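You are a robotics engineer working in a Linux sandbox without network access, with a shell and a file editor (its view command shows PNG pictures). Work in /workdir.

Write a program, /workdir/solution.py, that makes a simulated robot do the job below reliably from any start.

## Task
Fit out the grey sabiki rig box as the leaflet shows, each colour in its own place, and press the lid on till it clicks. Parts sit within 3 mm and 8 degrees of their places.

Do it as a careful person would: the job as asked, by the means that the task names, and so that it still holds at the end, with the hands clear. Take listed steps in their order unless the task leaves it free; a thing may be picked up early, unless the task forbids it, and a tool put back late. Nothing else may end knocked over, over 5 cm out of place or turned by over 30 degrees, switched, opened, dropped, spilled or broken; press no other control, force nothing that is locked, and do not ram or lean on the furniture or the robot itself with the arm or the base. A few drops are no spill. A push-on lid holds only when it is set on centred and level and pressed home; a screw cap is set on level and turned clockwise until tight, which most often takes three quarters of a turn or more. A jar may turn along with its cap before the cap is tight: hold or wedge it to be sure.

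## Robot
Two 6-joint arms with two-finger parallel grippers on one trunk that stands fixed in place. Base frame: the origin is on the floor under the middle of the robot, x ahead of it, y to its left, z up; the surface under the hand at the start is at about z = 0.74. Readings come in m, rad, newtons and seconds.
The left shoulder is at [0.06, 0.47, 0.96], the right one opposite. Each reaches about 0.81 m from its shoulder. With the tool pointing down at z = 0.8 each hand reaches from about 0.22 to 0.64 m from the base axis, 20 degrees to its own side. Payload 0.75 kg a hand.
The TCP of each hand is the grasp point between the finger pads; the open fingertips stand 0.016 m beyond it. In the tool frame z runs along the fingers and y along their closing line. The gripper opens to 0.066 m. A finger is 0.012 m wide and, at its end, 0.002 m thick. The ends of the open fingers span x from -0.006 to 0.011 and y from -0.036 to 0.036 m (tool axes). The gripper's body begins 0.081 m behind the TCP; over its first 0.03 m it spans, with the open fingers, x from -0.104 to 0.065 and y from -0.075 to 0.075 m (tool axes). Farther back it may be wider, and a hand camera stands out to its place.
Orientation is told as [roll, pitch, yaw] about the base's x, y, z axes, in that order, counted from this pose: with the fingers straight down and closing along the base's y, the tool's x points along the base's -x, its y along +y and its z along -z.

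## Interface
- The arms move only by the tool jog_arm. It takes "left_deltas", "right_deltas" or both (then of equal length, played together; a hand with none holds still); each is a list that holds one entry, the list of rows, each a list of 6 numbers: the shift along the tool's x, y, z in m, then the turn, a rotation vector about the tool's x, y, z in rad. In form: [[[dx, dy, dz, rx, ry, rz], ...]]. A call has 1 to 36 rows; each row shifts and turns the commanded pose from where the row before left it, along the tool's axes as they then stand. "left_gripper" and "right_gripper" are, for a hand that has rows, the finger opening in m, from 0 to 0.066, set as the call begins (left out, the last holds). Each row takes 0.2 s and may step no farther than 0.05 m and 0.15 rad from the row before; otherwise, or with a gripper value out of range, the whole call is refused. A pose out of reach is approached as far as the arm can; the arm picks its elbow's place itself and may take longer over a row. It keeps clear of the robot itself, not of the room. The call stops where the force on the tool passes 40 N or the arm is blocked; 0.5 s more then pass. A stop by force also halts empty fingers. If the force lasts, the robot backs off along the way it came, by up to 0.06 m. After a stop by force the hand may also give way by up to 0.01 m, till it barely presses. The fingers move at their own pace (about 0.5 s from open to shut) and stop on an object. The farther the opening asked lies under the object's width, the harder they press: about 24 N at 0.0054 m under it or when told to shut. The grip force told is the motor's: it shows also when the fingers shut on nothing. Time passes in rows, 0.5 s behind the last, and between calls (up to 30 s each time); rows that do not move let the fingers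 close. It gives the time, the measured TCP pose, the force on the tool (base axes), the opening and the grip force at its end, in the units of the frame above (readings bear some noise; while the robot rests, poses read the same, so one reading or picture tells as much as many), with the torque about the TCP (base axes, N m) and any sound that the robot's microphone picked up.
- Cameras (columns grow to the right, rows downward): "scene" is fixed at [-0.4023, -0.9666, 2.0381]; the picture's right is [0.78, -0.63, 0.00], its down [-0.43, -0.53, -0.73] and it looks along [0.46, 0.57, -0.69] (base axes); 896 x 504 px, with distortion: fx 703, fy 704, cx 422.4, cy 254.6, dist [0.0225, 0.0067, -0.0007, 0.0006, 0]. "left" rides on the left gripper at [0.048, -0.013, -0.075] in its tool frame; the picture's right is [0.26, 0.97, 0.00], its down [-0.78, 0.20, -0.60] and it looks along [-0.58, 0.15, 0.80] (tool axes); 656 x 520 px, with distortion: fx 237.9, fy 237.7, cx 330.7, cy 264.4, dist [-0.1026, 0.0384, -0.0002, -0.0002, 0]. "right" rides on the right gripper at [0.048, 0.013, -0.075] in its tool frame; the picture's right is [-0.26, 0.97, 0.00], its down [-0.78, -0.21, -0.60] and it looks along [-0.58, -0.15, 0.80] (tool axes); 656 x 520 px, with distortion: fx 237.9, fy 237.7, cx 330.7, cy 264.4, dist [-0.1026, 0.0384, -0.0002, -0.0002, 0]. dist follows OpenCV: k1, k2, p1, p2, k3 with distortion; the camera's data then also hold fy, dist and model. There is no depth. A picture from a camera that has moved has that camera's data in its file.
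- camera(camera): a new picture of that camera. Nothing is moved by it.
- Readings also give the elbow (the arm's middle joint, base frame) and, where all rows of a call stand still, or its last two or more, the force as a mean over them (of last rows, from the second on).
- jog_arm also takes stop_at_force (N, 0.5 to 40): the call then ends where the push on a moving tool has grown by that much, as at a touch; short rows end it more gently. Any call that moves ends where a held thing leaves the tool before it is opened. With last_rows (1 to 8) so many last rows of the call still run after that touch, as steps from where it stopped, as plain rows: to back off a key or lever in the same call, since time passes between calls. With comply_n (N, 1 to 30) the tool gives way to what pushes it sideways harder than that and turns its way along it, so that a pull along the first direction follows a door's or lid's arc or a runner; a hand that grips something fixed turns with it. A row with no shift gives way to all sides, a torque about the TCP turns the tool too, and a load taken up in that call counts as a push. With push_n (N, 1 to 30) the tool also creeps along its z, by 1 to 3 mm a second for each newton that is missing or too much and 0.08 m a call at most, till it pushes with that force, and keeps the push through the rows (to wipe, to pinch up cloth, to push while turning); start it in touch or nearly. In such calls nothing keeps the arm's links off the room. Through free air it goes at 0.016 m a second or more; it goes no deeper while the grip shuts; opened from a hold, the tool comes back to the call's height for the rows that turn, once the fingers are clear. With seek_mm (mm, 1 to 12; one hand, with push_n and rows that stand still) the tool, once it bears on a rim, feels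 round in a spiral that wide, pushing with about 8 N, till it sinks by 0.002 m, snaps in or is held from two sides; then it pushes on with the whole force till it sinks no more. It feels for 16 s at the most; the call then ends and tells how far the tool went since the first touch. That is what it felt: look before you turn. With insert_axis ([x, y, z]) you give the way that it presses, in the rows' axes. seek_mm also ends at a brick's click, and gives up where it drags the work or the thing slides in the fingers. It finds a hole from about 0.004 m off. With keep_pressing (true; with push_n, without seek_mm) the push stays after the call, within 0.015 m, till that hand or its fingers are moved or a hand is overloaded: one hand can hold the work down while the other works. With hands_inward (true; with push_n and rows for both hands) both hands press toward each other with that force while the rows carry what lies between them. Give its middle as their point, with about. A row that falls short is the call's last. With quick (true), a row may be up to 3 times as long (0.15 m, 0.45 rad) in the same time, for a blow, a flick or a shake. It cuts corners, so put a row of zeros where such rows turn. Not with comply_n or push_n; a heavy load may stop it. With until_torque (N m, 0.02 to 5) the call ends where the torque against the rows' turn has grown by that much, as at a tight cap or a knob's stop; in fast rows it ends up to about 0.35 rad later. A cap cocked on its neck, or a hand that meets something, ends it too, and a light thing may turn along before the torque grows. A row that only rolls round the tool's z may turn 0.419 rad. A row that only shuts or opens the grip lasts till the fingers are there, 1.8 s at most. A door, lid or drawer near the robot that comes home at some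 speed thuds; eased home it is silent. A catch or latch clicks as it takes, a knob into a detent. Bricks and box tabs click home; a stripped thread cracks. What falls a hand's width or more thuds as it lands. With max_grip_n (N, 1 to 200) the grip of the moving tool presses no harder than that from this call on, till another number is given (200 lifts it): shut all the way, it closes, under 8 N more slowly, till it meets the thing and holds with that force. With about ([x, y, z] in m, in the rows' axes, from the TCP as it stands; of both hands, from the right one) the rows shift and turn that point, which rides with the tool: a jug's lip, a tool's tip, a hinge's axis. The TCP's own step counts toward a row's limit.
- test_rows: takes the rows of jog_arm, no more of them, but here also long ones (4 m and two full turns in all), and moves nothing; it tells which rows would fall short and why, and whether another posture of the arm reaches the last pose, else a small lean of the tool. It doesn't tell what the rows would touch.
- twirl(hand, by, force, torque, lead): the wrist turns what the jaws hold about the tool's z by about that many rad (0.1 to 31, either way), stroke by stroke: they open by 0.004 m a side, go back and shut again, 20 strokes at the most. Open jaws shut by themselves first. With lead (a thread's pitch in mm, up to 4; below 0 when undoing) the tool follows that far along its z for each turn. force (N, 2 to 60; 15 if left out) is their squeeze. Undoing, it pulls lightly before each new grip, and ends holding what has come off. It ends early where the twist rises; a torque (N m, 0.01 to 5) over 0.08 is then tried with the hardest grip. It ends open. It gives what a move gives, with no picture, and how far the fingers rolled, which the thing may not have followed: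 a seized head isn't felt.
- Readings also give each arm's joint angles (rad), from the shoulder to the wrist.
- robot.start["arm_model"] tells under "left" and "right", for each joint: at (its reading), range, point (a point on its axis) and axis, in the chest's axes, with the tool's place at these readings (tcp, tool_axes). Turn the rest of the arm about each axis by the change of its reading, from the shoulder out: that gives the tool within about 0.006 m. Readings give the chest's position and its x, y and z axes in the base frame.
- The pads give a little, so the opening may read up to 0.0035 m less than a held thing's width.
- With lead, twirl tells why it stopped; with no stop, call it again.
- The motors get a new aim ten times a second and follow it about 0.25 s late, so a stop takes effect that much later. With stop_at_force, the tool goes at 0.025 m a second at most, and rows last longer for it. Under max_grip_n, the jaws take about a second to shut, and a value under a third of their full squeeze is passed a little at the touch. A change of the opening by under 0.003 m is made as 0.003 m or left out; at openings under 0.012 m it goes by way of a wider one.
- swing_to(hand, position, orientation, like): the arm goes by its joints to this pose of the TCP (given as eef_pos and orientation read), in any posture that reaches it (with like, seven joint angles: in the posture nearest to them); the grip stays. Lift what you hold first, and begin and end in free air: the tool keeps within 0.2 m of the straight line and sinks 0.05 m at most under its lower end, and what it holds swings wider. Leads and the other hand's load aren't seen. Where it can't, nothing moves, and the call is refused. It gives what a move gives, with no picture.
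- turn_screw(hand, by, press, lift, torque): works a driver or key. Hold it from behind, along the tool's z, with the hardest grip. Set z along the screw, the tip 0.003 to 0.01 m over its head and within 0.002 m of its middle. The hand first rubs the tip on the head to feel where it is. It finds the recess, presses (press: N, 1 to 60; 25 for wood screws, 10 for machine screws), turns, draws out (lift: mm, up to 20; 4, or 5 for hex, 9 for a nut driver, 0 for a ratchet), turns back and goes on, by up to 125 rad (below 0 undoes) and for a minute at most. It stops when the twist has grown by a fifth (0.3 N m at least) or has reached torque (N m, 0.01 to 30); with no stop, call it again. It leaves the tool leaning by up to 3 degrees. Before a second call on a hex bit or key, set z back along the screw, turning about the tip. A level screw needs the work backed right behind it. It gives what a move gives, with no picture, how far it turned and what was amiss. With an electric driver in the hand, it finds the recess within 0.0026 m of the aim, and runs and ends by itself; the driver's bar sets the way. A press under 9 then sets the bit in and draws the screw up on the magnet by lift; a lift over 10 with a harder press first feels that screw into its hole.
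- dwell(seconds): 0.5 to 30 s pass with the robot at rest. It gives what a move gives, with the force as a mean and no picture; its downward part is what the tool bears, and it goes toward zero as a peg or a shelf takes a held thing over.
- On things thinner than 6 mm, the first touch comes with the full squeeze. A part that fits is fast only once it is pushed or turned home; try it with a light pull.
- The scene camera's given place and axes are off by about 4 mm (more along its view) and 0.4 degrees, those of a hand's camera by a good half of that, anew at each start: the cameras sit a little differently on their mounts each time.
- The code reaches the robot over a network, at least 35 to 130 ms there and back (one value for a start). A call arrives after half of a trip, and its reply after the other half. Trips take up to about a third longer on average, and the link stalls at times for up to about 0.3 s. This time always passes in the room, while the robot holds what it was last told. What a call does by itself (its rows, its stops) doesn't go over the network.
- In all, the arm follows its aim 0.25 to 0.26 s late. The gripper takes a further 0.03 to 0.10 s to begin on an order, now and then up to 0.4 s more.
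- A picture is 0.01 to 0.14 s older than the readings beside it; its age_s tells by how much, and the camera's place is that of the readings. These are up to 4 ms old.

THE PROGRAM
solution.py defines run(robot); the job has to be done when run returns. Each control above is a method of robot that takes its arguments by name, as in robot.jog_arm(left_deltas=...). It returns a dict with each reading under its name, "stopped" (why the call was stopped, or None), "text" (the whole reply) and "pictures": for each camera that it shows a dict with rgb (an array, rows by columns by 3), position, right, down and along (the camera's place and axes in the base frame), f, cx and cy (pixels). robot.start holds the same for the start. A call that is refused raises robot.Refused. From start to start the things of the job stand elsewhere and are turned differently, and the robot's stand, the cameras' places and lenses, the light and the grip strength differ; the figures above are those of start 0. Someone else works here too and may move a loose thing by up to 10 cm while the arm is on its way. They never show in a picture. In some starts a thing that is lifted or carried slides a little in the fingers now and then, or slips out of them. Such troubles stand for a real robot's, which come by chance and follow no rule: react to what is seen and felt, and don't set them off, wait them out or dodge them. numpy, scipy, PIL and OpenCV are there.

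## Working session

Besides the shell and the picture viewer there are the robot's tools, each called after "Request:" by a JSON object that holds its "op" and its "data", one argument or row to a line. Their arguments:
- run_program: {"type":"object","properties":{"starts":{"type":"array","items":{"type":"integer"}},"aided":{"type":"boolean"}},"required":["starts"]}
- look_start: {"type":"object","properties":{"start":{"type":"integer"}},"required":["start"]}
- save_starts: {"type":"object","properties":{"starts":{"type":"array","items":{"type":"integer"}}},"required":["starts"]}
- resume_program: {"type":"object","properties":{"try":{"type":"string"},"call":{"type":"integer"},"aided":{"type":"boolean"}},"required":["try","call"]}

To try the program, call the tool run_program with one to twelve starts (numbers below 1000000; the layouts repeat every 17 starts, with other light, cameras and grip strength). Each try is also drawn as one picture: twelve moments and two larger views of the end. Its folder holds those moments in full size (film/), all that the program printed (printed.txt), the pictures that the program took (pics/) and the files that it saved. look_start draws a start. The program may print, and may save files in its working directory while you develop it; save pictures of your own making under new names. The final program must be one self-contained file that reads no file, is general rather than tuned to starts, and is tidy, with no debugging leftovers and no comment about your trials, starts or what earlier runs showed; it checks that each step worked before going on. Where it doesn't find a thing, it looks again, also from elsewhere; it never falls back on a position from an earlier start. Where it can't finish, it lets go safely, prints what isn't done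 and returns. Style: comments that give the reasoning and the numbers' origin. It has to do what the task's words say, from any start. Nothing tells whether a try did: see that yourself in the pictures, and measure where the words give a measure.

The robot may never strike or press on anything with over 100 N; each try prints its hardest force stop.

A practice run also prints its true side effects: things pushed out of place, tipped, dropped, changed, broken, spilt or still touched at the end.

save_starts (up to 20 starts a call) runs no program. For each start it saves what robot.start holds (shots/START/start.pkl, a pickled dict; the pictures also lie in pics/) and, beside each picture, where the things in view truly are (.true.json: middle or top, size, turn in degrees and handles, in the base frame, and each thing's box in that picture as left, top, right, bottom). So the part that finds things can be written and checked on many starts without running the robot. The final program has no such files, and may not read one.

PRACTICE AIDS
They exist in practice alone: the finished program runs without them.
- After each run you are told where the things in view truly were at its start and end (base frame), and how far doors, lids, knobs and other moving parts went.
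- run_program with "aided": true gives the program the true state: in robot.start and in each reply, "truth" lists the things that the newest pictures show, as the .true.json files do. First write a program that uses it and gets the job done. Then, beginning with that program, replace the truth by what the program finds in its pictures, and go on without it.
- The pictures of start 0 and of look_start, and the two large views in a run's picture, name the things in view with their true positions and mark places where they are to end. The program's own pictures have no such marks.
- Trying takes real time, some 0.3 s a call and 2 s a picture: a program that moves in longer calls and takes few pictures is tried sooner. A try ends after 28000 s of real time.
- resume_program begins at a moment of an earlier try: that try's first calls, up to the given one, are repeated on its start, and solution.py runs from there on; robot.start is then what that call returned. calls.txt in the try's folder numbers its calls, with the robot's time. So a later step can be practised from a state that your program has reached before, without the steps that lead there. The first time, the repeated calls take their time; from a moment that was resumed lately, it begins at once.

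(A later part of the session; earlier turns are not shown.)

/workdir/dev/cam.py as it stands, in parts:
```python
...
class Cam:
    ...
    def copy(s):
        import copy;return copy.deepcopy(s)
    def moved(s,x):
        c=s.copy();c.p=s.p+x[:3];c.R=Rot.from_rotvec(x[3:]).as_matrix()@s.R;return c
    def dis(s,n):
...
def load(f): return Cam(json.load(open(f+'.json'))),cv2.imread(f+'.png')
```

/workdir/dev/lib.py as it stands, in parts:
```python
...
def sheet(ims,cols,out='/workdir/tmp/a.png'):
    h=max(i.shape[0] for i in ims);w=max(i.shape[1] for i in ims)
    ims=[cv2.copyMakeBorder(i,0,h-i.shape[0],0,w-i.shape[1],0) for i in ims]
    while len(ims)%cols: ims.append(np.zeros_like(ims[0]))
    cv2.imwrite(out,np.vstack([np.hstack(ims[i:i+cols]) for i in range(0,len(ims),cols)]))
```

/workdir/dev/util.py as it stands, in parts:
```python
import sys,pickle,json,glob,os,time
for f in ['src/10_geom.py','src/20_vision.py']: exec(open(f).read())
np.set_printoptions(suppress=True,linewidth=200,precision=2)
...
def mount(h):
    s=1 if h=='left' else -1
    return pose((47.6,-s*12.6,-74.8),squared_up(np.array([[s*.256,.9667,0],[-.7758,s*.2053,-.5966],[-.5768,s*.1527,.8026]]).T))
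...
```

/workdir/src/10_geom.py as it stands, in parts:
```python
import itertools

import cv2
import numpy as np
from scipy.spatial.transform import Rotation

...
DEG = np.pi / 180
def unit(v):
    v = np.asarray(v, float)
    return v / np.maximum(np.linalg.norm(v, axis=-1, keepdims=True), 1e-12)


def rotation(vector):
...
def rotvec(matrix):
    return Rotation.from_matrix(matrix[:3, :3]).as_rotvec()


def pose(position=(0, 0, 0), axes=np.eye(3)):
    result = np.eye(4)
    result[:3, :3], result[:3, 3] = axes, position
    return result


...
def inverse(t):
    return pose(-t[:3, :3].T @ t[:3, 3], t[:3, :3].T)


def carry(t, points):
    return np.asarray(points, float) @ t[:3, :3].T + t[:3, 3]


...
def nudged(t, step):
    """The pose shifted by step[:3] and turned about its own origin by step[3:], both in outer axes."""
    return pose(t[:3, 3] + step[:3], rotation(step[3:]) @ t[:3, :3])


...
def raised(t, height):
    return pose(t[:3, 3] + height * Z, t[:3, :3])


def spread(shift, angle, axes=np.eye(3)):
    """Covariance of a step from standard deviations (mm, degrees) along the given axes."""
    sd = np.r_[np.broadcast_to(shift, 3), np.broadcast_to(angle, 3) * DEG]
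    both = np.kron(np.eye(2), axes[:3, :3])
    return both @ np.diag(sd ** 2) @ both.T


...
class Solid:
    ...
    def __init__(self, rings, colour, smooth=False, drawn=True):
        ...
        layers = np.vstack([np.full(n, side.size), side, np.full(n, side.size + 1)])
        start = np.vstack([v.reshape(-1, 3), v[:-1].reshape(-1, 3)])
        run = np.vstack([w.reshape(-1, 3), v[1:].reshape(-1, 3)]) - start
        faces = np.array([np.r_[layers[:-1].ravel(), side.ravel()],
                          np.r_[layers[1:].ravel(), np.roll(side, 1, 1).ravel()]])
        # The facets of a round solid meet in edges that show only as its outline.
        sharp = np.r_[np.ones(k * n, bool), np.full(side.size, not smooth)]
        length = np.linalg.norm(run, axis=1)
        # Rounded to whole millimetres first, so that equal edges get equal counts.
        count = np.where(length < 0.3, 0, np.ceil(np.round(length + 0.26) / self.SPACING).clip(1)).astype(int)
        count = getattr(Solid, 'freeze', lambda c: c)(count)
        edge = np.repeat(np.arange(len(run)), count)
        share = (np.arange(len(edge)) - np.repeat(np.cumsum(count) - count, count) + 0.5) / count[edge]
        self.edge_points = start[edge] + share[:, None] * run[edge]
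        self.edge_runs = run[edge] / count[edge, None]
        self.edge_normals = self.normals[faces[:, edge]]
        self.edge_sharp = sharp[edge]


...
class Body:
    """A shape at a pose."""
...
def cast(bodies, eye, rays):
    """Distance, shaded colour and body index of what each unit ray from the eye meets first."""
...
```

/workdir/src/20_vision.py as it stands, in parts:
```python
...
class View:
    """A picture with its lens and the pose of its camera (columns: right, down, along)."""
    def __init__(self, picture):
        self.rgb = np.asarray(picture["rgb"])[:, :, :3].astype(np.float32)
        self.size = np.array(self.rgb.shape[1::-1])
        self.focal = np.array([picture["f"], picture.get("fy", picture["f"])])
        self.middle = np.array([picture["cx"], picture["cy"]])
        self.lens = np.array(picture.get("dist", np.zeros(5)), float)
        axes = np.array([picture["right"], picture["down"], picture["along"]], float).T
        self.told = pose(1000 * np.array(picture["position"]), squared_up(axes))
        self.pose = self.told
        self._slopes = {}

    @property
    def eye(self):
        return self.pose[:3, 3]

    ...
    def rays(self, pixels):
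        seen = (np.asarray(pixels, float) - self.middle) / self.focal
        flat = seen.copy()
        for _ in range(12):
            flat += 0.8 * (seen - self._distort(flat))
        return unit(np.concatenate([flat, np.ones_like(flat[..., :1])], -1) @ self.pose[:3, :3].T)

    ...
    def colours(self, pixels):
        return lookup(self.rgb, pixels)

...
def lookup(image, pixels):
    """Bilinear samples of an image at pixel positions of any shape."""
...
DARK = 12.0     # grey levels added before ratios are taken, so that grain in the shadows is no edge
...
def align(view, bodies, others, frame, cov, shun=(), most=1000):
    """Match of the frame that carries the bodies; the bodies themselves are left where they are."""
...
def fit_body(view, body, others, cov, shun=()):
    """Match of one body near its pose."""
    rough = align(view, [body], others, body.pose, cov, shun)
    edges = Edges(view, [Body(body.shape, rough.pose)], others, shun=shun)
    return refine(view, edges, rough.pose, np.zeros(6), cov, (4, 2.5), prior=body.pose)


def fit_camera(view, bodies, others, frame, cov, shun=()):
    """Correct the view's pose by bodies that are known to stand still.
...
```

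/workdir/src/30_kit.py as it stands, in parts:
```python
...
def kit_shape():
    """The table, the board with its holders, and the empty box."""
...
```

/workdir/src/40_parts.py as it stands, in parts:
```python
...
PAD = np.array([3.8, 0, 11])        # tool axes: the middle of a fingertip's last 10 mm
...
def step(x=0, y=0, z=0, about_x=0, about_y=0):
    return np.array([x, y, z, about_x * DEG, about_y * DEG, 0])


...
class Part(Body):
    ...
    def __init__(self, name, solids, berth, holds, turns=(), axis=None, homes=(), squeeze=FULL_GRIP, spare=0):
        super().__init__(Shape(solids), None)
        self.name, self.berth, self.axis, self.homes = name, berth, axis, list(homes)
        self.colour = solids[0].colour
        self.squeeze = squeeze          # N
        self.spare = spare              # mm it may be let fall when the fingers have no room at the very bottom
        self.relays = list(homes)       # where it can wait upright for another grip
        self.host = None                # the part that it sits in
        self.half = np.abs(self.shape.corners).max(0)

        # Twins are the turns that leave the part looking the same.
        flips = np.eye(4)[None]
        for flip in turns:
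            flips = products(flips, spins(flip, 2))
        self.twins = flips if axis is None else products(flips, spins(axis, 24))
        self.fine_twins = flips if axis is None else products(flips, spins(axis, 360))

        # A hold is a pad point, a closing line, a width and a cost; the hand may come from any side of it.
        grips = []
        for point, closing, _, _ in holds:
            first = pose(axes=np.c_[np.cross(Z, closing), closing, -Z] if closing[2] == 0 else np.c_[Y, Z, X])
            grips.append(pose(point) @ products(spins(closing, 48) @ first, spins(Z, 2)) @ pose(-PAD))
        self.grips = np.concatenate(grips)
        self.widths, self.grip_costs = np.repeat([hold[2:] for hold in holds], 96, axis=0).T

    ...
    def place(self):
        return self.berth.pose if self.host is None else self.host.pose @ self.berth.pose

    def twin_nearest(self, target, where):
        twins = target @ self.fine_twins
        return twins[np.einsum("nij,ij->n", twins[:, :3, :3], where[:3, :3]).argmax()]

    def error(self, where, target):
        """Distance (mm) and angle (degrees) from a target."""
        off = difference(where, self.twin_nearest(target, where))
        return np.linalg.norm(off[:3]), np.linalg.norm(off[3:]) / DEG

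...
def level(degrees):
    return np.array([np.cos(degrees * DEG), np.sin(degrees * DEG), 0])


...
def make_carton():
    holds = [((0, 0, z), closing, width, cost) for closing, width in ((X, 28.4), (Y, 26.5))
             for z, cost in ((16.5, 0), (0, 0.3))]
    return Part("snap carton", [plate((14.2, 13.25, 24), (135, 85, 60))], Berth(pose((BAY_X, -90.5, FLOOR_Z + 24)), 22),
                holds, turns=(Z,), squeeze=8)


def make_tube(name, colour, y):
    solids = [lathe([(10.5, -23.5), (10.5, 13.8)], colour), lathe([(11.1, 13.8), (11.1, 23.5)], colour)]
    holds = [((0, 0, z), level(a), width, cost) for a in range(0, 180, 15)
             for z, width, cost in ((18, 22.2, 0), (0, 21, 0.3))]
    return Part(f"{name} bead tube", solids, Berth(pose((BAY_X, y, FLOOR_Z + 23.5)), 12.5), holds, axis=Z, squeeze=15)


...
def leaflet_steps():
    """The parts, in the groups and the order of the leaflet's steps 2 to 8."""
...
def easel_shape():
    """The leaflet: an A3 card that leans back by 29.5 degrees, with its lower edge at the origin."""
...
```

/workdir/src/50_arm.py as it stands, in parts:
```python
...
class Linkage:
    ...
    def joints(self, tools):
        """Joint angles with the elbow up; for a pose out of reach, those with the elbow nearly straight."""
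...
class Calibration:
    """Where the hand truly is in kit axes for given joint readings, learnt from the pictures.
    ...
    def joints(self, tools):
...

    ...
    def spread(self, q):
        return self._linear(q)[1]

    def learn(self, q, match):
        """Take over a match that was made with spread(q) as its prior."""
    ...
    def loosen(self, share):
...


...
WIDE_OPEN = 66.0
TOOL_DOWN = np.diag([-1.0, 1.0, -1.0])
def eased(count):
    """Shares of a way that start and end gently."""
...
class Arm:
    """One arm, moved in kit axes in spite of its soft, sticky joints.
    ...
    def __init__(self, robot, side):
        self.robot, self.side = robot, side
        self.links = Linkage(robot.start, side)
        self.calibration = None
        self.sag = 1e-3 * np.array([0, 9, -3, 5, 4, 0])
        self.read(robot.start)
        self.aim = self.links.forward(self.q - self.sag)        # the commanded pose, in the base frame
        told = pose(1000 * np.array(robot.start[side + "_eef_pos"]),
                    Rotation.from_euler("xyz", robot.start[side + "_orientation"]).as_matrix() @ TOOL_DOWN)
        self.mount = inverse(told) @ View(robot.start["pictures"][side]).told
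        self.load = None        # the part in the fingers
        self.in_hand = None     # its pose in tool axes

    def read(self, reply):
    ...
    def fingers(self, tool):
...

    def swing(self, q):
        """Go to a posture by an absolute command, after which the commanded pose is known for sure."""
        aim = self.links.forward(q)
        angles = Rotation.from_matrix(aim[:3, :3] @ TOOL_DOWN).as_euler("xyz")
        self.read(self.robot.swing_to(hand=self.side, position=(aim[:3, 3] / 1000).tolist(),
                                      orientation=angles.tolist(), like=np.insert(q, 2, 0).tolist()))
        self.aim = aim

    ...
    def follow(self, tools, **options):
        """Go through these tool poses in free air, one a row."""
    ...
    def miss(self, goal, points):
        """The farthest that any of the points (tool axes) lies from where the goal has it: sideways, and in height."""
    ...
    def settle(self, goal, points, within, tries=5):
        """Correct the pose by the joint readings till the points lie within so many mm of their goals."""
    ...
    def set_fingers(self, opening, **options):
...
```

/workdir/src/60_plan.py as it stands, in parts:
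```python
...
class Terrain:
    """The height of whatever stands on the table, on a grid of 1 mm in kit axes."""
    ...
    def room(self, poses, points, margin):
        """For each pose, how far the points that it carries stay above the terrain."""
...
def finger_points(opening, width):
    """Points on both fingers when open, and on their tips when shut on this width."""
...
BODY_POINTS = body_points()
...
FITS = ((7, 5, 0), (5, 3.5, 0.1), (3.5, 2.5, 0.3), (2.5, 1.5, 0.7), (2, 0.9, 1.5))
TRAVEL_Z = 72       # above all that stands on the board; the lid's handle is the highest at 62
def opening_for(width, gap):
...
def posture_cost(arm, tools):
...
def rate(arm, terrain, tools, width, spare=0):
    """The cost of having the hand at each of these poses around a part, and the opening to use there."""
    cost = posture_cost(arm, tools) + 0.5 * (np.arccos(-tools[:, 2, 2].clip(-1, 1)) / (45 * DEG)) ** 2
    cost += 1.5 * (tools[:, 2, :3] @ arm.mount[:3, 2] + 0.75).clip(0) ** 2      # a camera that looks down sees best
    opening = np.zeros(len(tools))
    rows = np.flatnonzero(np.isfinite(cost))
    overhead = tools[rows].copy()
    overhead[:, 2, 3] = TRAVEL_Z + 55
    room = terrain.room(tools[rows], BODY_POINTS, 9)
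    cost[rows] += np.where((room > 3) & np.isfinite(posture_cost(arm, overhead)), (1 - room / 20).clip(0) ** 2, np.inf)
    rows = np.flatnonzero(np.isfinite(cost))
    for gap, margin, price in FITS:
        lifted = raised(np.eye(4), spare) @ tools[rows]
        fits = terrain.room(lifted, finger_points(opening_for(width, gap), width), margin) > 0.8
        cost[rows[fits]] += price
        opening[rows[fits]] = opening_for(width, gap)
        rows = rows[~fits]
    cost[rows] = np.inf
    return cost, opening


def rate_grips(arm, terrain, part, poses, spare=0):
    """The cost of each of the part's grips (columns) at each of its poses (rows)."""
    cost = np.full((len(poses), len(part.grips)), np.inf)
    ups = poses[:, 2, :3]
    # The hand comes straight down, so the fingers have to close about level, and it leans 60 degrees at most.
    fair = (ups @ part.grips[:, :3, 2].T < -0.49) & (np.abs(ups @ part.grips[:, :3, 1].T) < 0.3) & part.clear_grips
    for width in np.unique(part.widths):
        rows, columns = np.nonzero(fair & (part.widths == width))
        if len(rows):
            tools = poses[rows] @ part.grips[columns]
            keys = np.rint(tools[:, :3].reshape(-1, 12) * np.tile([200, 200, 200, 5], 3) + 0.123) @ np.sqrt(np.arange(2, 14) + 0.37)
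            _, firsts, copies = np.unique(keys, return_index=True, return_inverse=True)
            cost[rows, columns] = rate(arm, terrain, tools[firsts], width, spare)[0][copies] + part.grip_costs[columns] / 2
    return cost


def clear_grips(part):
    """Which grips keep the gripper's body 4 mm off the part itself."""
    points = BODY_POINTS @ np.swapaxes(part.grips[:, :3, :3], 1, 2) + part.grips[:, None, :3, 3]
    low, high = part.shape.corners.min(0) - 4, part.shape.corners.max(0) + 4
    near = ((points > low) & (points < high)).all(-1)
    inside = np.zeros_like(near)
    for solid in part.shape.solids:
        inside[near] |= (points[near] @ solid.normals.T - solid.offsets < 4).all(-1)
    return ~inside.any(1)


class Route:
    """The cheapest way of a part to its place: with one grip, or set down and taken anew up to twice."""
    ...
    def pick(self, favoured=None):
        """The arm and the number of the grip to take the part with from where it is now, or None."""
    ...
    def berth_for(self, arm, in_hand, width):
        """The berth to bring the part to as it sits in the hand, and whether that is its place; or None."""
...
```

```bash
cd /workdir; python3 - <<'E'
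exec(open('dev/lib.py').read())
ims=[]
for st in (13,16):
    R=pickle.load(open(f'tmp/reg_005_start{st}.pkl','rb'))
    for r in R:
        if r['i'] in (26,57,15): ims.append(r['r']['pictures'][r['h']]['rgb'][:,:,::-1])
sheet(ims,3)
E
ls runs/003_start5/pics runs/004_start2/pics | head -50
```

```text
runs/003_start5/pics:
000_left.json
000_left.png
000_right.json
000_right.png
000_scene.json
000_scene.png
019_scene.json
019_scene.png

runs/004_start2/pics:
000_left.json
000_left.png
000_right.json
000_right.png
000_scene.json
000_scene.png
003_right.json
003_right.png
005_right.json
005_right.png
007_right.json
007_right.png
010_right.json
010_right.png
012_right.json
012_right.png
014_right.json
014_right.png
017_right.json
017_right.png
019_right.json
019_right.png
021_right.json
021_right.png
024_right.json
024_right.png
026_right.json
026_right.png
030_left.json
030_left.png
032_left.json
032_left.png
035_left.json
035_left.png
037_left.json
037_left.png
040_left.json
040_left.png
042_left.json
```

View /workdir/tmp/a.png

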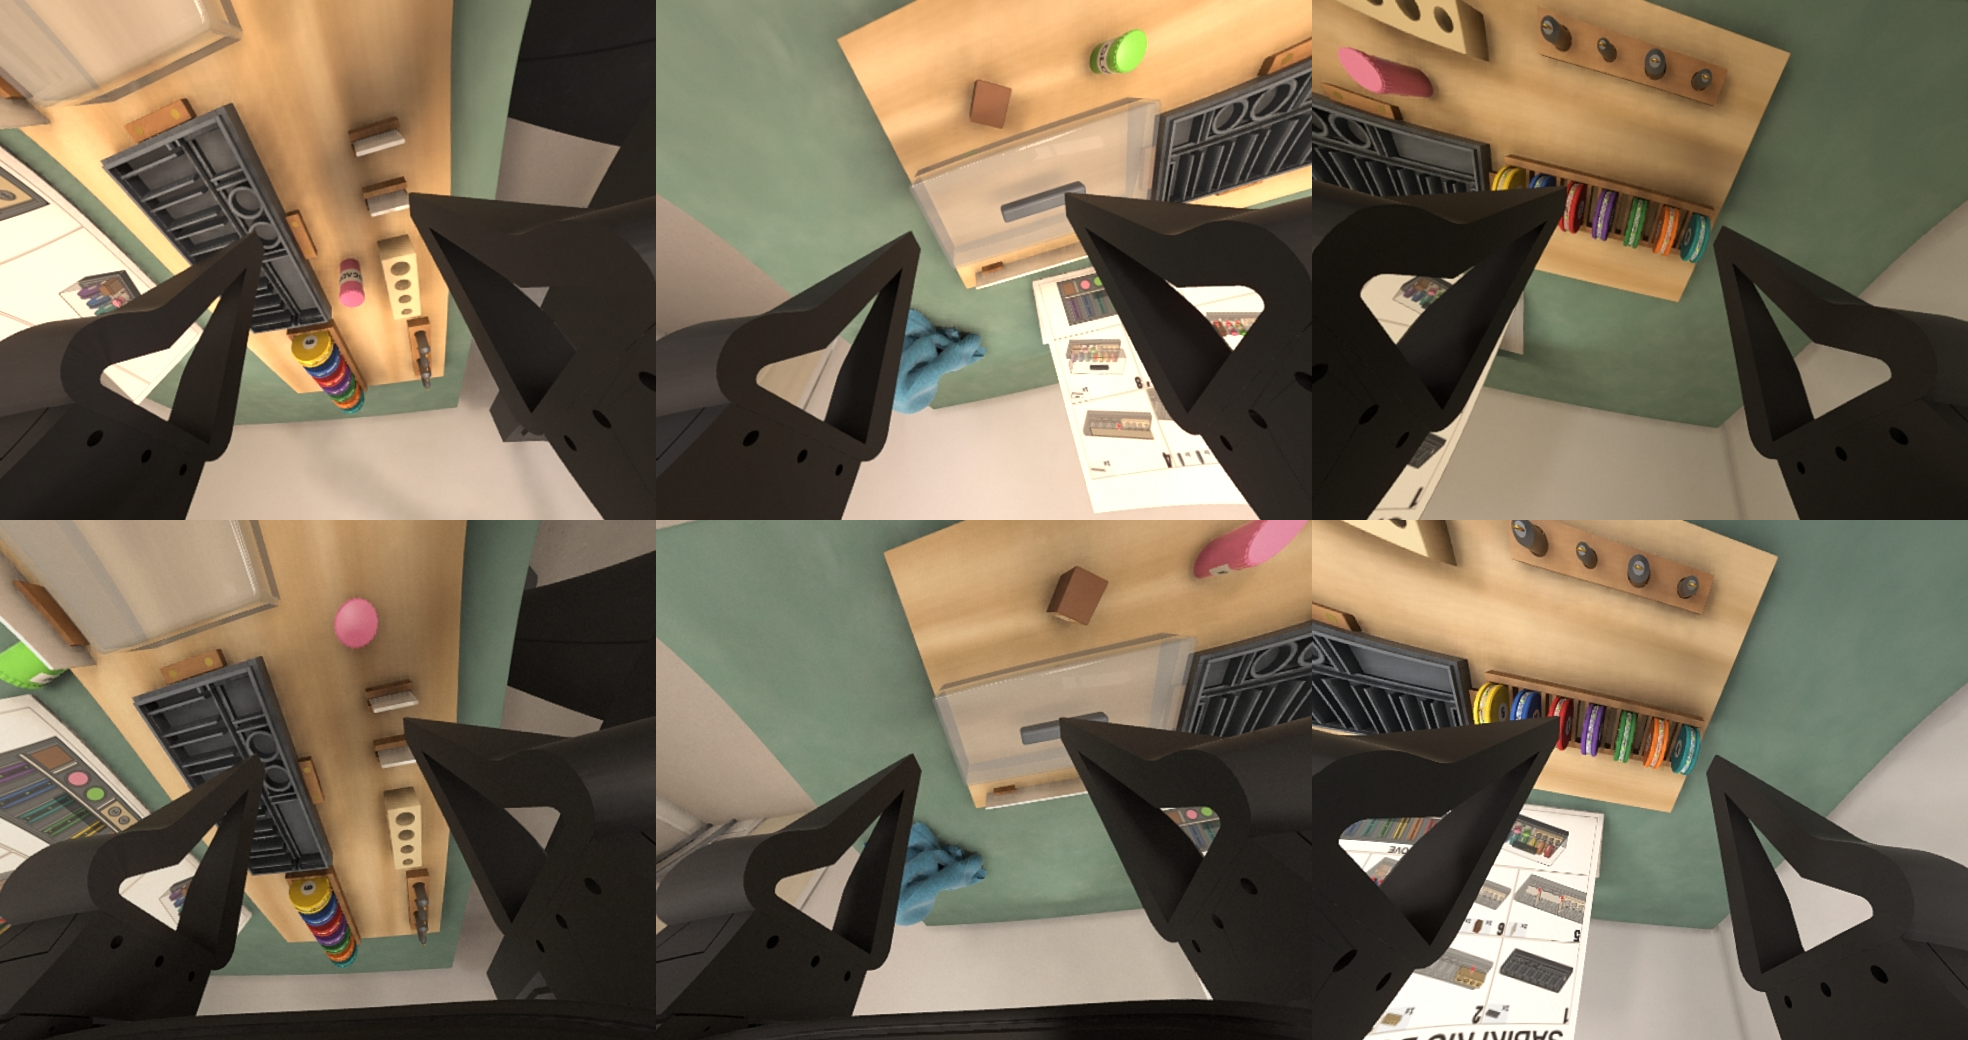

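```bash
cd /workdir; python3 - <<'E'
import re
p='src/10_geom.py';s=open(p).read()
s=s.replace("        count = getattr(Solid, 'freeze', lambda c: c)(count)\n","")
s=s.replace("        # Rounded to whole millimetres first, so that equal edges get equal counts.\n","")
s=s.replace("np.ceil(np.round(length + 0.26) / self.SPACING).clip(1)","np.ceil(length / self.SPACING)")
s=s.replace("import itertools\n","import copy\nimport itertools\n")
s=s.replace("from scipy.spatial.transform import Rotation","from scipy.optimize import linear_sum_assignment\nfrom scipy.spatial.transform import Rotation")
s=s.replace('''def spread(shift, angle, axes=np.eye(3)):
    """Covariance of a step from standard deviations (mm, degrees) along the given axes."""
    sd = np.r_[np.broadcast_to(shift, 3), np.broadcast_to(angle, 3) * DEG]
    both = np.kron(np.eye(2), axes[:3, :3])
    return both @ np.diag(sd ** 2) @ both.T
''','''def spread(shift, angle, axes=np.eye(3), lever=np.zeros(3)):
    """Covariance of a step from standard deviations (mm, degrees) along the given axes.

    The lever leads from the point that the turns are about to the origin of what is stepped.
    """
    root = np.kron(np.eye(2), axes[:3, :3])
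    root[:3, 3:] = np.cross(axes[:3, :3].T, lever).T
    root = root * np.r_[np.broadcast_to(shift, 3), np.broadcast_to(angle, 3) * DEG]
    return root @ root.T
''')
open(p,'w').write(s)

p='src/60_plan.py';s=open(p).read()
s=s.replace('''    overhead = tools[rows].copy()
    overhead[:, 2, 3] = TRAVEL_Z + 55
''','''    overhead = pose(40 * Z) @ tools[rows]
''')
s=s.replace('''def clear_grips(part):
    """Which grips keep''','''@functools.cache
def clear_grips(part):
    """Which grips keep''').replace("& part.clear_grips","& clear_grips(part)")
open(p,'w').write(s)
p='src/10_geom.py';s=open(p).read()
s=s.replace("import itertools\n","import functools\nimport itertools\n")
open(p,'w').write(s)

p='src/40_parts.py';s=open(p).read()
s=s.replace('''             for z, cost in ((16.5, 0), (0, 0.3))]
''','''             for z, cost in ((16.5, 0), (0, 0.3))] + [((0, 0, 0), Z, 48, 1)]
''')
s=s.replace('''((18, 22.2, 0), (0, 21, 0.3))]
''','''((18, 22.2, 0), (0, 21, 0.3))] + [((0, 0, 0), Z, 47, 1)]
''')
open(p,'w').write(s)

p='src/50_arm.py';s=open(p).read()
s=s.replace('''        self.load = None        # the part in the fingers
        self.in_hand = None     # its pose in tool axes
''','''        self.load = None        # the part in the fingers,
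        self.in_hand = None     # its pose in tool axes
        self.width = None       # and its width between the pads
''')
s=s.replace('''    def swing(self, q):''','''    def carried(self, tool):
        """The fingers and what they hold."""
        return self.fingers(tool) + ([Body(self.load.shape, tool @ self.in_hand)] if self.load else [])

    def swing(self, q):''')
open(p,'w').write(s)
E
cat > src/70_find.py <<'E'
# ------------------------------------------------------------------ finding things

def locate_kit(view, kit):
    """The kit's pose in the base frame from the scene camera, or None. The view is left in kit axes."""
    # It lies within the arms' reach on the table, whose top is at 740 mm, and faces the robot.
    seeds = [pose((450, y, 740 - TABLE_Z), rotation(Z * yaw * DEG)) for y in (0, -90, 90) for yaw in range(-30, 31, 10)]
    view.pose = view.told
    best = max((align(view, [Body(kit.shape, seed)], [], seed, spread((60, 60, 5), (0.3, 0.3, 4))) for seed in seeds),
               key=lambda match: match.score)
    view.pose = inverse(best.pose) @ view.told
    if fit_camera(view, [kit], [], np.eye(4), spread(6, 0.5)).score < 0.25:
        return None
    return view.told @ inverse(view.pose)


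def locate_easel(view, kit):
    """The leaflet's easel, which stands somewhere behind the board, or None."""
    shape = easel_shape()
    best = max((fit_body(view, Body(shape, pose((165, y, TABLE_Z + 1))), [kit], spread((25, 40, 0.5), (0.1, 0.3, 6)))
                for y in (-120, -40, 40, 120)), key=lambda match: match.score)
    return Body(shape, best.pose) if best.score > 0.35 else None


class Tints:
    """Tells how much the pixels of a view look like a colour, in the light that the kit is seen in."""

    PITCH = 4       # px between the rays that sample the known bodies

    def __init__(self, view, bodies):
        self.view = view
        columns, rows = (np.arange((self.PITCH - 1) / 2, size, self.PITCH) for size in view.size)
        pixels = np.stack(np.meshgrid(columns, rows), -1)
        _, colour, owner = cast(bodies + view.hand, view.eye, view.rays(pixels.reshape(-1, 2)))
        seen = view.colours(pixels.reshape(-1, 2))
        board = (colour == BOARD).all(1)
        self.gain = np.median(seen[board] / colour[board], 0) if board.sum() > 30 else np.ones(3)
        self.logs = np.log(cv2.GaussianBlur(view.rgb, (0, 0), 0.7) + DARK)
        self.expected = np.log(np.minimum(colour * self.gain, 255) + DARK).reshape(pixels.shape[:2] + (3,)).astype(np.float32)
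        hidden = cv2.dilate((owner >= len(bodies)).reshape(pixels.shape[:2]).astype(np.float32), np.ones((3, 3)))
        self.free = 1 - cv2.resize(hidden, tuple(view.size))

    def _likeness(self, logs, colour):
        ratio = logs - np.log(np.minimum(self.gain * colour, 255) + DARK).astype(np.float32)
        shade = ratio.mean(-1)
        tint = ((ratio - shade[..., None]) ** 2).sum(-1)
        # Shadows and side faces are darker by up to half; strong colours vary the most in their tint.
        width = 0.1 + 0.12 * np.log(colour + DARK).std()
        return (1 / (1 + tint / width ** 2 + ((shade + 0.2) / 0.45) ** 2) ** 1.5).astype(np.float32)

    def like(self, colour):
        return self._likeness(self.logs, colour) * self.free

    def new(self, colour):
        """The likeness, played down where a known body of that colour is expected."""
        return self.like(colour) * (1 - 0.6 * cv2.resize(self._likeness(self.expected, colour), tuple(self.view.size)))


def resting(shift, yaw, lean=0.5, height=0.4):
    """The covariance of a part that stands on something level."""
    return spread((shift, shift, height), (lean, lean, yaw))


def search(view, part, others, terrain):
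    return None
E
cat > src/80_bench.py <<'E'
# ------------------------------------------------------------------ the bench

class Setback(Exception):
    """Something did not go as planned."""


TIPS = np.array([(3.8, -8, 15.7), (3.8, 8, 15.7)])


class Bench:
    """What is known of the table and the arms, and the looks and trips that it takes to keep that up."""

    def __init__(self, robot):
        self.robot, self.kit = robot, Body(kit_shape())
        self.parts = [part for group in leaflet_steps() for part in group]
        self.arms = [Arm(robot, side) for side in ("right", "left")]
        self.fixtures, self.ground = [self.kit], None
        self.working = None     # the arm that is out over the board

    def standing(self, *but):
        but += tuple(arm.load for arm in self.arms)
        return [part for part in self.parts if part.pose is not None and part not in but]

    def around(self, *but):
        return self.fixtures + self.standing(*but)

    def terrain(self, *but):
        return Terrain(self.standing(*but), self.ground)

    # -- getting ready

    def picture(self, camera):
        reply = self.robot.camera(camera=camera)
        for arm in self.arms:
            if arm.side + "_joint angles" in reply:
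                arm.read(reply)
        return View(reply["pictures"][camera])

    def fit_mount(self, arm):
        """Find where the camera sits on the hand from the outline of the fingers, wide open and nearly shut."""
        cov = spread(2.2, 0.2)      # the makers' figures
        for opening in (20, WIDE_OPEN):
            arm.set_fingers(opening)
            view = self.picture(arm.side)
            view.pose = arm.mount
            match = fit_camera(view, arm.fingers(np.eye(4)), [], arm.mount, cov)
            if match.score > 0.4:
                arm.mount, cov = match.pose, match.cov

    def get_ready(self):
        view = View(self.robot.start["pictures"]["scene"])
        for arm in self.arms:
            arm.swing(arm.parked)
        kit_in_base = locate_kit(view, self.kit)
        if kit_in_base is None:
            view = self.picture("scene")
            kit_in_base = locate_kit(view, self.kit)
        if kit_in_base is None:
            raise Setback("the box is not to be seen")
        easel = locate_easel(view, self.kit)
        self.fixtures += [easel] if easel else []
        self.ground = Terrain(self.fixtures)
        for arm in self.arms:
            self.fit_mount(arm)
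            arm.calibration = Calibration(arm.links, kit_in_base, arm.q)

    # -- looking

    def look(self, arm):
        """A picture of the hand's camera, placed by the kit in it. The arm's calibration learns from it."""
        view = self.picture(arm.side)
        trials = []
        for doubt in (0, 0.1, 0.4):
            calibration = copy.copy(arm.calibration)
            calibration.loosen(doubt)
            tool = calibration.tool(arm.q)
            view.pose = tool @ arm.mount
            match = fit_camera(view, [self.kit], self.around()[1:], tool, calibration.spread(arm.q), arm.carried(tool))
            trials.append((match.score - 0.08 * len(trials), match, calibration))
            if match.score > 0.5:
                break
        _, match, calibration = max(trials, key=lambda trial: trial[0])
        view.score = match.score
        if match.score > 0.3:
            calibration.learn(arm.q, match)
            arm.calibration = calibration
            arm.q = calibration.joints(match.pose)      # finer than the joints read
        view.pose, view.hand = arm.tool @ arm.mount, arm.carried(arm.tool)
        return view

    def see(self, view, part, *covs):
        """Bring a part's pose up to date. A wider covariance has to earn its place by a better match."""
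        best, bar = None, part.least_score
        for cov in covs:
            match = fit_body(view, part, self.around(part), cov, view.hand)
            if match.score > bar and match.count >= 20:
                best, bar = match, match.score + 0.06
        if best:
            part.pose = best.pose
        return best is not None

    def see_load(self, arm, view):
        """Bring the pose of the part in the fingers up to date: the pads leave it free only in their own plane."""
        tool = arm.tool
        body = Body(arm.load.shape, tool @ arm.in_hand)
        lever = body.pose[:3, 3] - carry(tool, PAD)
        best, bar = None, arm.load.least_score
        for shift, angle in (((0.6, 0.3, 0.6), (0.7, 1.5, 0.7)), ((4, 0.4, 4), (1, 8, 1))):
            match = fit_body(view, body, self.around(), spread(shift, angle, tool, lever), arm.fingers(tool))
            if match.score > bar and match.count >= 15:
                best, bar = match, match.score + 0.06
        if best:
            arm.in_hand = inverse(tool) @ best.pose
            view.hand = arm.carried(tool)
        return best is not None

    # -- trips

    def travel(self, arm, goal, opening=None):
        """Go up, across above everything, and down to a pose of the tool."""
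        if self.working not in (None, arm):
            self.park()
        self.working = arm
        points = np.vstack([BODY_POINTS, finger_points(max(arm.gap, opening or 0), 0)]
                           + ([carry(arm.in_hand, arm.load.shape.points[::4])] if arm.load else []))
        start, terrain = arm.tool, self.terrain()
        q_from, q_to = arm.calibration.joints(np.array([start, goal]))
        distance = np.linalg.norm((goal - start)[:2, 3])
        # The bearing goes the way of the joints, so that the wrist never meets its stops.
        shares = np.r_[0, eased(int(max(distance / 32, np.abs(q_to - q_from).max() / 0.11)) + 2)]
        path = np.array([pose(start[:3, 3] + share * (goal - start)[:3, 3],
                              arm.calibration.tool(q_from + share * (q_to - q_from))[:3, :3]) for share in shares])
        path[0], path[-1] = start, goal
        lifts = (8 - terrain.room(path, points, 9)).clip(0)
        if distance > 25:
            lifts = np.maximum(lifts, [TRAVEL_Z - carry(tool, points)[:, 2].min() for tool in path])
        heights = path[:, 2, 3] + lifts
        # One crest and no dips, since the arm cuts corners.
        heights = np.minimum(np.maximum.accumulate(heights), np.maximum.accumulate(heights[::-1])[::-1])
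        heights = np.maximum(heights, np.maximum(np.r_[heights[1:], 0], np.r_[0, heights[:-1]]))
        path[:, 2, 3] = heights
        self.check(arm, arm.follow(upright_leg(start, path[0]) + list(path[1:]) + upright_leg(path[-1], goal), opening=opening))

    def check(self, arm, stopped):
        if arm.load and arm.gap < arm.held_gap - 1.5:
            arm.load.pose, arm.load = None, None
            raise Setback("it slipped out of the fingers")
        if stopped:
            raise Setback(stopped)

    def park(self):
        arm = self.working
        if arm is not None:
            self.travel(arm, arm.calibration.tool(arm.parked))
            self.working = None

    def look_at(self, arm, spot, distance):
        """A view with the spot in the upper part of the picture, which the fingers leave free; None if out of reach."""
        for lean in range(0, 50, 5):
            tool = pose(spot, rotation(-lean * DEG * Y) @ TOOL_DOWN) @ pose(-arm.mount[:3, 3] * [1, 1, 0] - distance * Z)
            if posture_cost(arm, tool[None])[0] < 0.1 and tool[0, 3] < 20:
                self.travel(arm, tool, WIDE_OPEN)
                return self.look(arm)
        return None

    def sort_winders(self, view):
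        """Tell which winder stands where in their stand, by the colours of their flanges."""
        winders = [part for part in self.parts if "winder" in part.name]
        for winder, home in zip(winders, winders[0].homes):
            winder.pose = home.pose
        tints = Tints(view, self.around())
        pixels = np.stack(np.meshgrid(*(np.arange(0, size, 2) for size in view.size)), -1).reshape(-1, 2)
        _, colour, owner = cast(winders + self.fixtures + view.hand, view.eye, view.rays(pixels))
        flanges = [pixels[(owner == i) & (unit(colour) @ unit(winder.colour) > 0.999)] for i, winder in enumerate(winders)]
        if min(map(len, flanges)) < 10:
            return False
        votes = np.array([[lookup(like, flange).mean() for flange in flanges]
                          for like in (tints.like(winder.colour) for winder in winders)])
        self.votes = votes
        for winder, slot in zip(winders, linear_sum_assignment(-np.log(votes))[1]):
            winder.pose = winder.homes[slot].pose
        return True

    def survey(self):
        for part in self.parts:
            if len(part.homes) == 1:
                part.pose = part.homes[0].pose
        right, left = self.arms
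        views = [self.look_at(left, (x, y, 0), distance) for x, y, distance in ((-100, 200, 220), (STAND_X, 250, 130))]
        self.sort_winders(views[-1])
        views += [self.look_at(right, (x, y, 0), 220) for x, y in ((-135, -250), (0, -250), (125, -220), (110, -30), (-125, 0))]
        self.views = views


def upright_leg(start, end):
    """Poses on a straight way up or down, at about 15 mm a row."""
    rise = end[2, 3] - start[2, 3]
    return [raised(start, share * rise) for share in eased(int(abs(rise) / 15) + 1)] + [end] if abs(rise) > 0.5 else []
E
cat > src/85_work.py <<'E'
# ------------------------------------------------------------------ taking and placing

def in_place(part):
    """Within the task's 3 mm and 8 degrees, less what the camera may be off."""
    if part.pose is None:
        return False
    distance, angle = part.error(part.pose, part.place)
    return distance < 2.6 and angle < 6.5


def clear_of(terrain, tool, opening, height):
    """The tool's pose raised till the fingers stand this high over all that is near them."""
    return raised(tool, max(height - terrain.room(tool[None], finger_points(opening, 0), 5)[0], 0))


def approach(bench, part):
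    """Bring open fingers just above a grip on the part. Returns the route, the arm and the grip's number."""
    choice = None
    for _ in range(6):
        if part.pose is None:
            bench.find(part)
        route = Route(part, bench.arms, bench.terrain(part))
        choice = route.pick(choice)
        if choice is None:
            raise Setback("the fingers have no room around it")
        arm, grip = choice
        for height in (28, 5):
            planned = part.pose
            goal = planned @ part.grips[grip]
            opening = rate(arm, route.terrain, goal[None], part.widths[grip])[1][0]
            if not opening:
                break
            above = clear_of(bench.terrain(), goal, opening, height)
            if height > 10:
                bench.travel(arm, above, opening)
            else:
                bench.check(arm, arm.shift(above, opening=opening))
                arm.settle(above, TIPS, 1.0)
            view = bench.look(arm)
            if not bench.see(view, part, resting(1.5, 2, 1), resting(6, 10, 3, 1)):
                part.pose = None
                bench.find(part, view)
                break
            distance, angle = part.error(part.pose, planned)
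            if distance > height / 2 or angle > height:
                break
        else:
            return route, arm, grip
    raise Setback("it is never where it was last seen")


def take(bench, part):
    route, arm, grip = approach(bench, part)
    goal, width = part.pose @ part.grips[grip], part.widths[grip]
    above = raised(goal, arm.tool[2, 3] - goal[2, 3])
    arm.settle(above, TIPS, max((arm.gap - width) / 8, 0.6))
    bench.check(arm, arm.shift(goal, pace=6, touching=True))
    arm.settle(goal, TIPS, 1.2, tries=2)
    if arm.miss(goal, TIPS)[1] > 4:
        raise Setback("a finger came down on something")
    opening = arm.gap
    arm.set_fingers(0, max_grip_n=part.squeeze)
    if not width - 4.5 < arm.gap < width + 2.5 or arm.gap < 0.6:
        gap = arm.gap
        arm.set_fingers(opening)
        raise Setback(f"the fingers shut to {gap:.1f} mm on {width:.1f} mm")

    # The pads centre the part and square it up; along them it stays as the picture shows it.
    view = bench.look(arm)
    bench.see(view, part, resting(1.5, 3, 2))
    slid = inverse(arm.tool) @ part.pose @ part.grips[grip] @ pose(PAD)
    in_plane = pose(slid[:3, 3] * [1, 0, 1], rotation(rotvec(slid) * Y))
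    arm.load, arm.width, arm.held_gap = part, width, arm.gap
    arm.in_hand = in_plane @ pose(-PAD) @ inverse(part.grips[grip])
    bench.check(arm, arm.shift(raised(arm.tool, 18), pace=5, touching=True))
    return route, arm


class Setting:
    """Sets the part that an arm holds into a berth."""

    def __init__(self, bench, arm, route, berth, final):
        self.bench, self.arm, self.route, self.berth, self.part = bench, arm, route, berth, arm.load
        self.host = self.part.host if final else None
        self.spare = self.part.spare if final else 0
        self.seat = inverse(self.host.pose) @ berth.pose if self.host else berth.pose
        self.in_hand = arm.in_hand

    @property
    def target(self):
        """The berth's pose; a round part keeps the spin that it has."""
        target = self.host.pose @ self.seat if self.host else self.seat
        return self.part.twin_nearest(target, self.arm.tool @ self.arm.in_hand)

    def tool_at(self, offset):
        return nudged(self.target, offset) @ inverse(self.arm.in_hand)

    @property
    def points(self):
        """The corners of the part's underside, in tool axes."""
        corners = self.part.half * np.array(list(itertools.product((-1, 1), repeat=3)))
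        return carry(self.arm.in_hand, corners[np.argsort(corners @ self.target[2, :3])[:4]])

    def look(self):
        """Returns False if the part has slid so far that the plan has to be made anew."""
        view = self.bench.look(self.arm)
        self.bench.see_load(self.arm, view)
        if self.host:
            self.bench.see(view, self.host, resting(0.5, 0.5, 0.3, 0.2))
        distance, angle = self.part.error(self.arm.in_hand, self.in_hand)
        return distance < 4 and angle < 6

    def line_up(self):
        arm = self.arm
        self.bench.travel(arm, nudged(self.berth.pose, self.berth.aims[0] + step(z=14)) @ inverse(arm.in_hand))
        if not self.look():
            return False
        for aim in self.berth.aims:
            for _ in range(5):
                arm.settle(self.tool_at(aim), self.points, 0.45)
                self.bench.check(arm, None)
                if not self.look():
                    return False
                sideways, height = arm.miss(self.tool_at(aim), self.points)
                if sideways < self.part.slack and height < 2:
                    break
        return True

    def slide(self, offset):
        """Go down to a step of the way in. Returns False if the part stays sitting on something."""
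        arm = self.arm
        for push in (0, 2.5, 5):
            self.bench.check(arm, arm.shift(self.tool_at(offset + step(z=-push)), self.points.mean(0), pace=3, touching=True))
            if (carry(arm.tool, self.points) - carry(self.tool_at(offset), self.points))[:, 2].mean() < 1.8:
                return True
        return False

    def lowest(self):
        """How low the fingers can take the part, and how far they can open there."""
        for height in np.r_[-0.5, np.arange(0.5, self.spare + 1)]:
            tool = self.tool_at(step(z=max(height, 0)))
            opening = rate(self.arm, self.route.terrain, tool[None], self.arm.width)[1][0]
            if opening:
                return height, opening
        return self.spare - 0.5, opening_for(self.arm.width, FITS[-1][0])

    def go_in(self):
        height, self.opening = self.lowest()
        slides = [offset for offset in self.berth.slides if offset[2] > height + 2]
        if all(self.slide(offset) for offset in slides + [step(z=height)]):
            return True
        self.bench.check(self.arm, self.arm.shift(self.tool_at(self.berth.aims[-1] + step(z=3)), pace=5, touching=True))
        return False

    def let_go(self):
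        arm, part, bench = self.arm, self.part, self.bench
        part.pose = self.target
        arm.set_fingers(self.opening)
        arm.load = None
        bench.check(arm, arm.shift(clear_of(bench.terrain(), arm.tool, self.opening, 15), pace=6, touching=True))
        view = bench.look(arm)
        if not bench.see(view, part, resting(1, 1.5, 1.5, 1), spread(4, 8)):
            part.pose = None


def put(bench, arm, route):
    for _ in range(5):
        choice = route.berth_for(arm, arm.in_hand, arm.width)
        if choice is None:
            break
        setting = Setting(bench, arm, route, *choice)
        if setting.line_up() and setting.go_in():
            setting.let_go()
            return
    raise Setback("it does not go in")


def fit(bench, part):
    """Bring a part to its place. Returns whether it is seen to be there."""
    for _ in range(6):
        if in_place(part):
            return True
        try:
            route, arm = take(bench, part)
            put(bench, arm, route)
        except Setback as setback:
            print(f"{part.name}: {setback}")
            if any(arm.load for arm in bench.arms):
                raise
    return in_place(part)


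def run(robot):
    bench = Bench(robot)
    bench.get_ready()
    bench.survey()
    for part in bench.parts:
        fit(bench, part)
    bench.park()
E
python3 - <<'E'
p='/workdir/src/20_vision.py';s=open(p).read()
s=s.replace('''        self.pose = self.told
        self._slopes = {}''','''        self.pose = self.told
        self.hand = []          # the bodies that ride with the camera and hide part of its picture
        self._slopes = {}''')
open(p,'w').write(s)
p='/workdir/src/40_parts.py';s=open(p).read()
s=s.replace('''        self.host = None                # the part that it sits in
''','''        self.host = None                # the part that it sits in
        self.slack = 0.7                # mm it may be off when it enters its berth
        self.least_score = 0.3          # the share of its edges that has to show
''')
open(p,'w').write(s)
p='/workdir/src/50_arm.py';s=open(p).read()
s=s.replace('''        self.calibration = None
''','''        self.calibration = None
        # Parked, the hand hangs over its own end of the board, out of the other's way.
        self.parked = self.links.joints(pose((300, 330 if side == "left" else -330, 1000), TOOL_DOWN))
''')
s=s.replace("        self.width = None       # and its width between the pads\n","        self.width = self.held_gap = None       # its width between the pads, and what the opening reads on it\n")
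open(p,'w').write(s)
E
cat runs/008_start13/calls.txt | head -12; python3 - <<'E'
import pickle
S=pickle.load(open('/workdir/shots/13/start.pkl','rb'))
print({k:(v if k not in('pictures','arm_model','text') else '...') for k,v in S.items()})
print(S['arm_model']['left']['range'],S['arm_model']['right']['range'])
print({k:(v if k!='rgb' else 0) for k,v in S['pictures']['left'].items()})
E
```

```text
1 2.0 s jog_arm
2 3.0 s jog_arm
3 3.9 s jog_arm
4 5.0 s jog_arm
5 6.0 s jog_arm
6 7.0 s jog_arm
7 7.9 s jog_arm
8 8.9 s jog_arm
9 9.9 s jog_arm
10 10.8 s jog_arm
11 11.8 s jog_arm
12 12.8 s jog_arm
{'stopped': None, 'text': '...', 't': 0.0, 'left_eef_pos': [0.4184, 0.2882, 1.0111], 'left_orientation': [0.005, 0.016, -0.004], 'left_force': [-0.4, -0.4, -0.6], 'left_moment': [0.03, 0.0, -0.01], 'left_finger_gap': 0.066, 'left_finger_force': 0.1, 'left_joint angles': [0.468, 0.162, 0.0, 1.527, 0.002, 1.47, 0.464], 'left_elbow': [0.1561, 0.422, 1.246], 'right_eef_pos': [0.351, -0.0294, 0.9984], 'right_orientation': [-0.016, 0.01, 0.005], 'right_force': [-0.4, -0.1, 0.2], 'right_moment': [0.01, -0.01, -0.01], 'right_finger_gap': 0.066, 'right_finger_force': 0.1, 'right_joint angles': [0.988, 0.681, 0.0, 0.747, 0.0, 1.733, 0.983], 'right_elbow': [0.1891, -0.274, 1.156], 'chest position': [0.0001, -0.0, 0.9599], 'chest axes': [[1.0, 0.0, 0.0], [0.0, 1.0, 0.0], [0.0, 0.0, 1.0]], 'pictures': '...', 'arm_model': '...'}
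[[-3.05433, 3.05433], [-1.81514, 1.22173], [0.0, 0.0], [0.03491, 3.10669], [-3.05433, 3.05433], [-1.8326, 2.19911], [-3.05433, 3.05433]] [[-3.05433, 3.05433], [-1.81514, 1.22173], [0.0, 0.0], [0.03491, 3.10669], [-3.05433, 3.05433], [-1.8326, 2.19911], [-3.05433, 3.05433]]
{'position': array([0.3714, 0.2756, 1.0868]), 'right': array([-0.2541,  0.9672,  0.01  ]), 'down': array([0.785 , 0.2001, 0.5863]), 'along': array([ 0.565 ,  0.1568, -0.81  ]), 'f': 237.9, 'cx': 330.7, 'cy': 264.4, 'fy': 237.7, 'dist': array([-0.1026,  0.0384, -0.0002, -0.0002,  0.    ]), 'model': 'radial', 'age_s': 0.07, 'rgb': 0}
```

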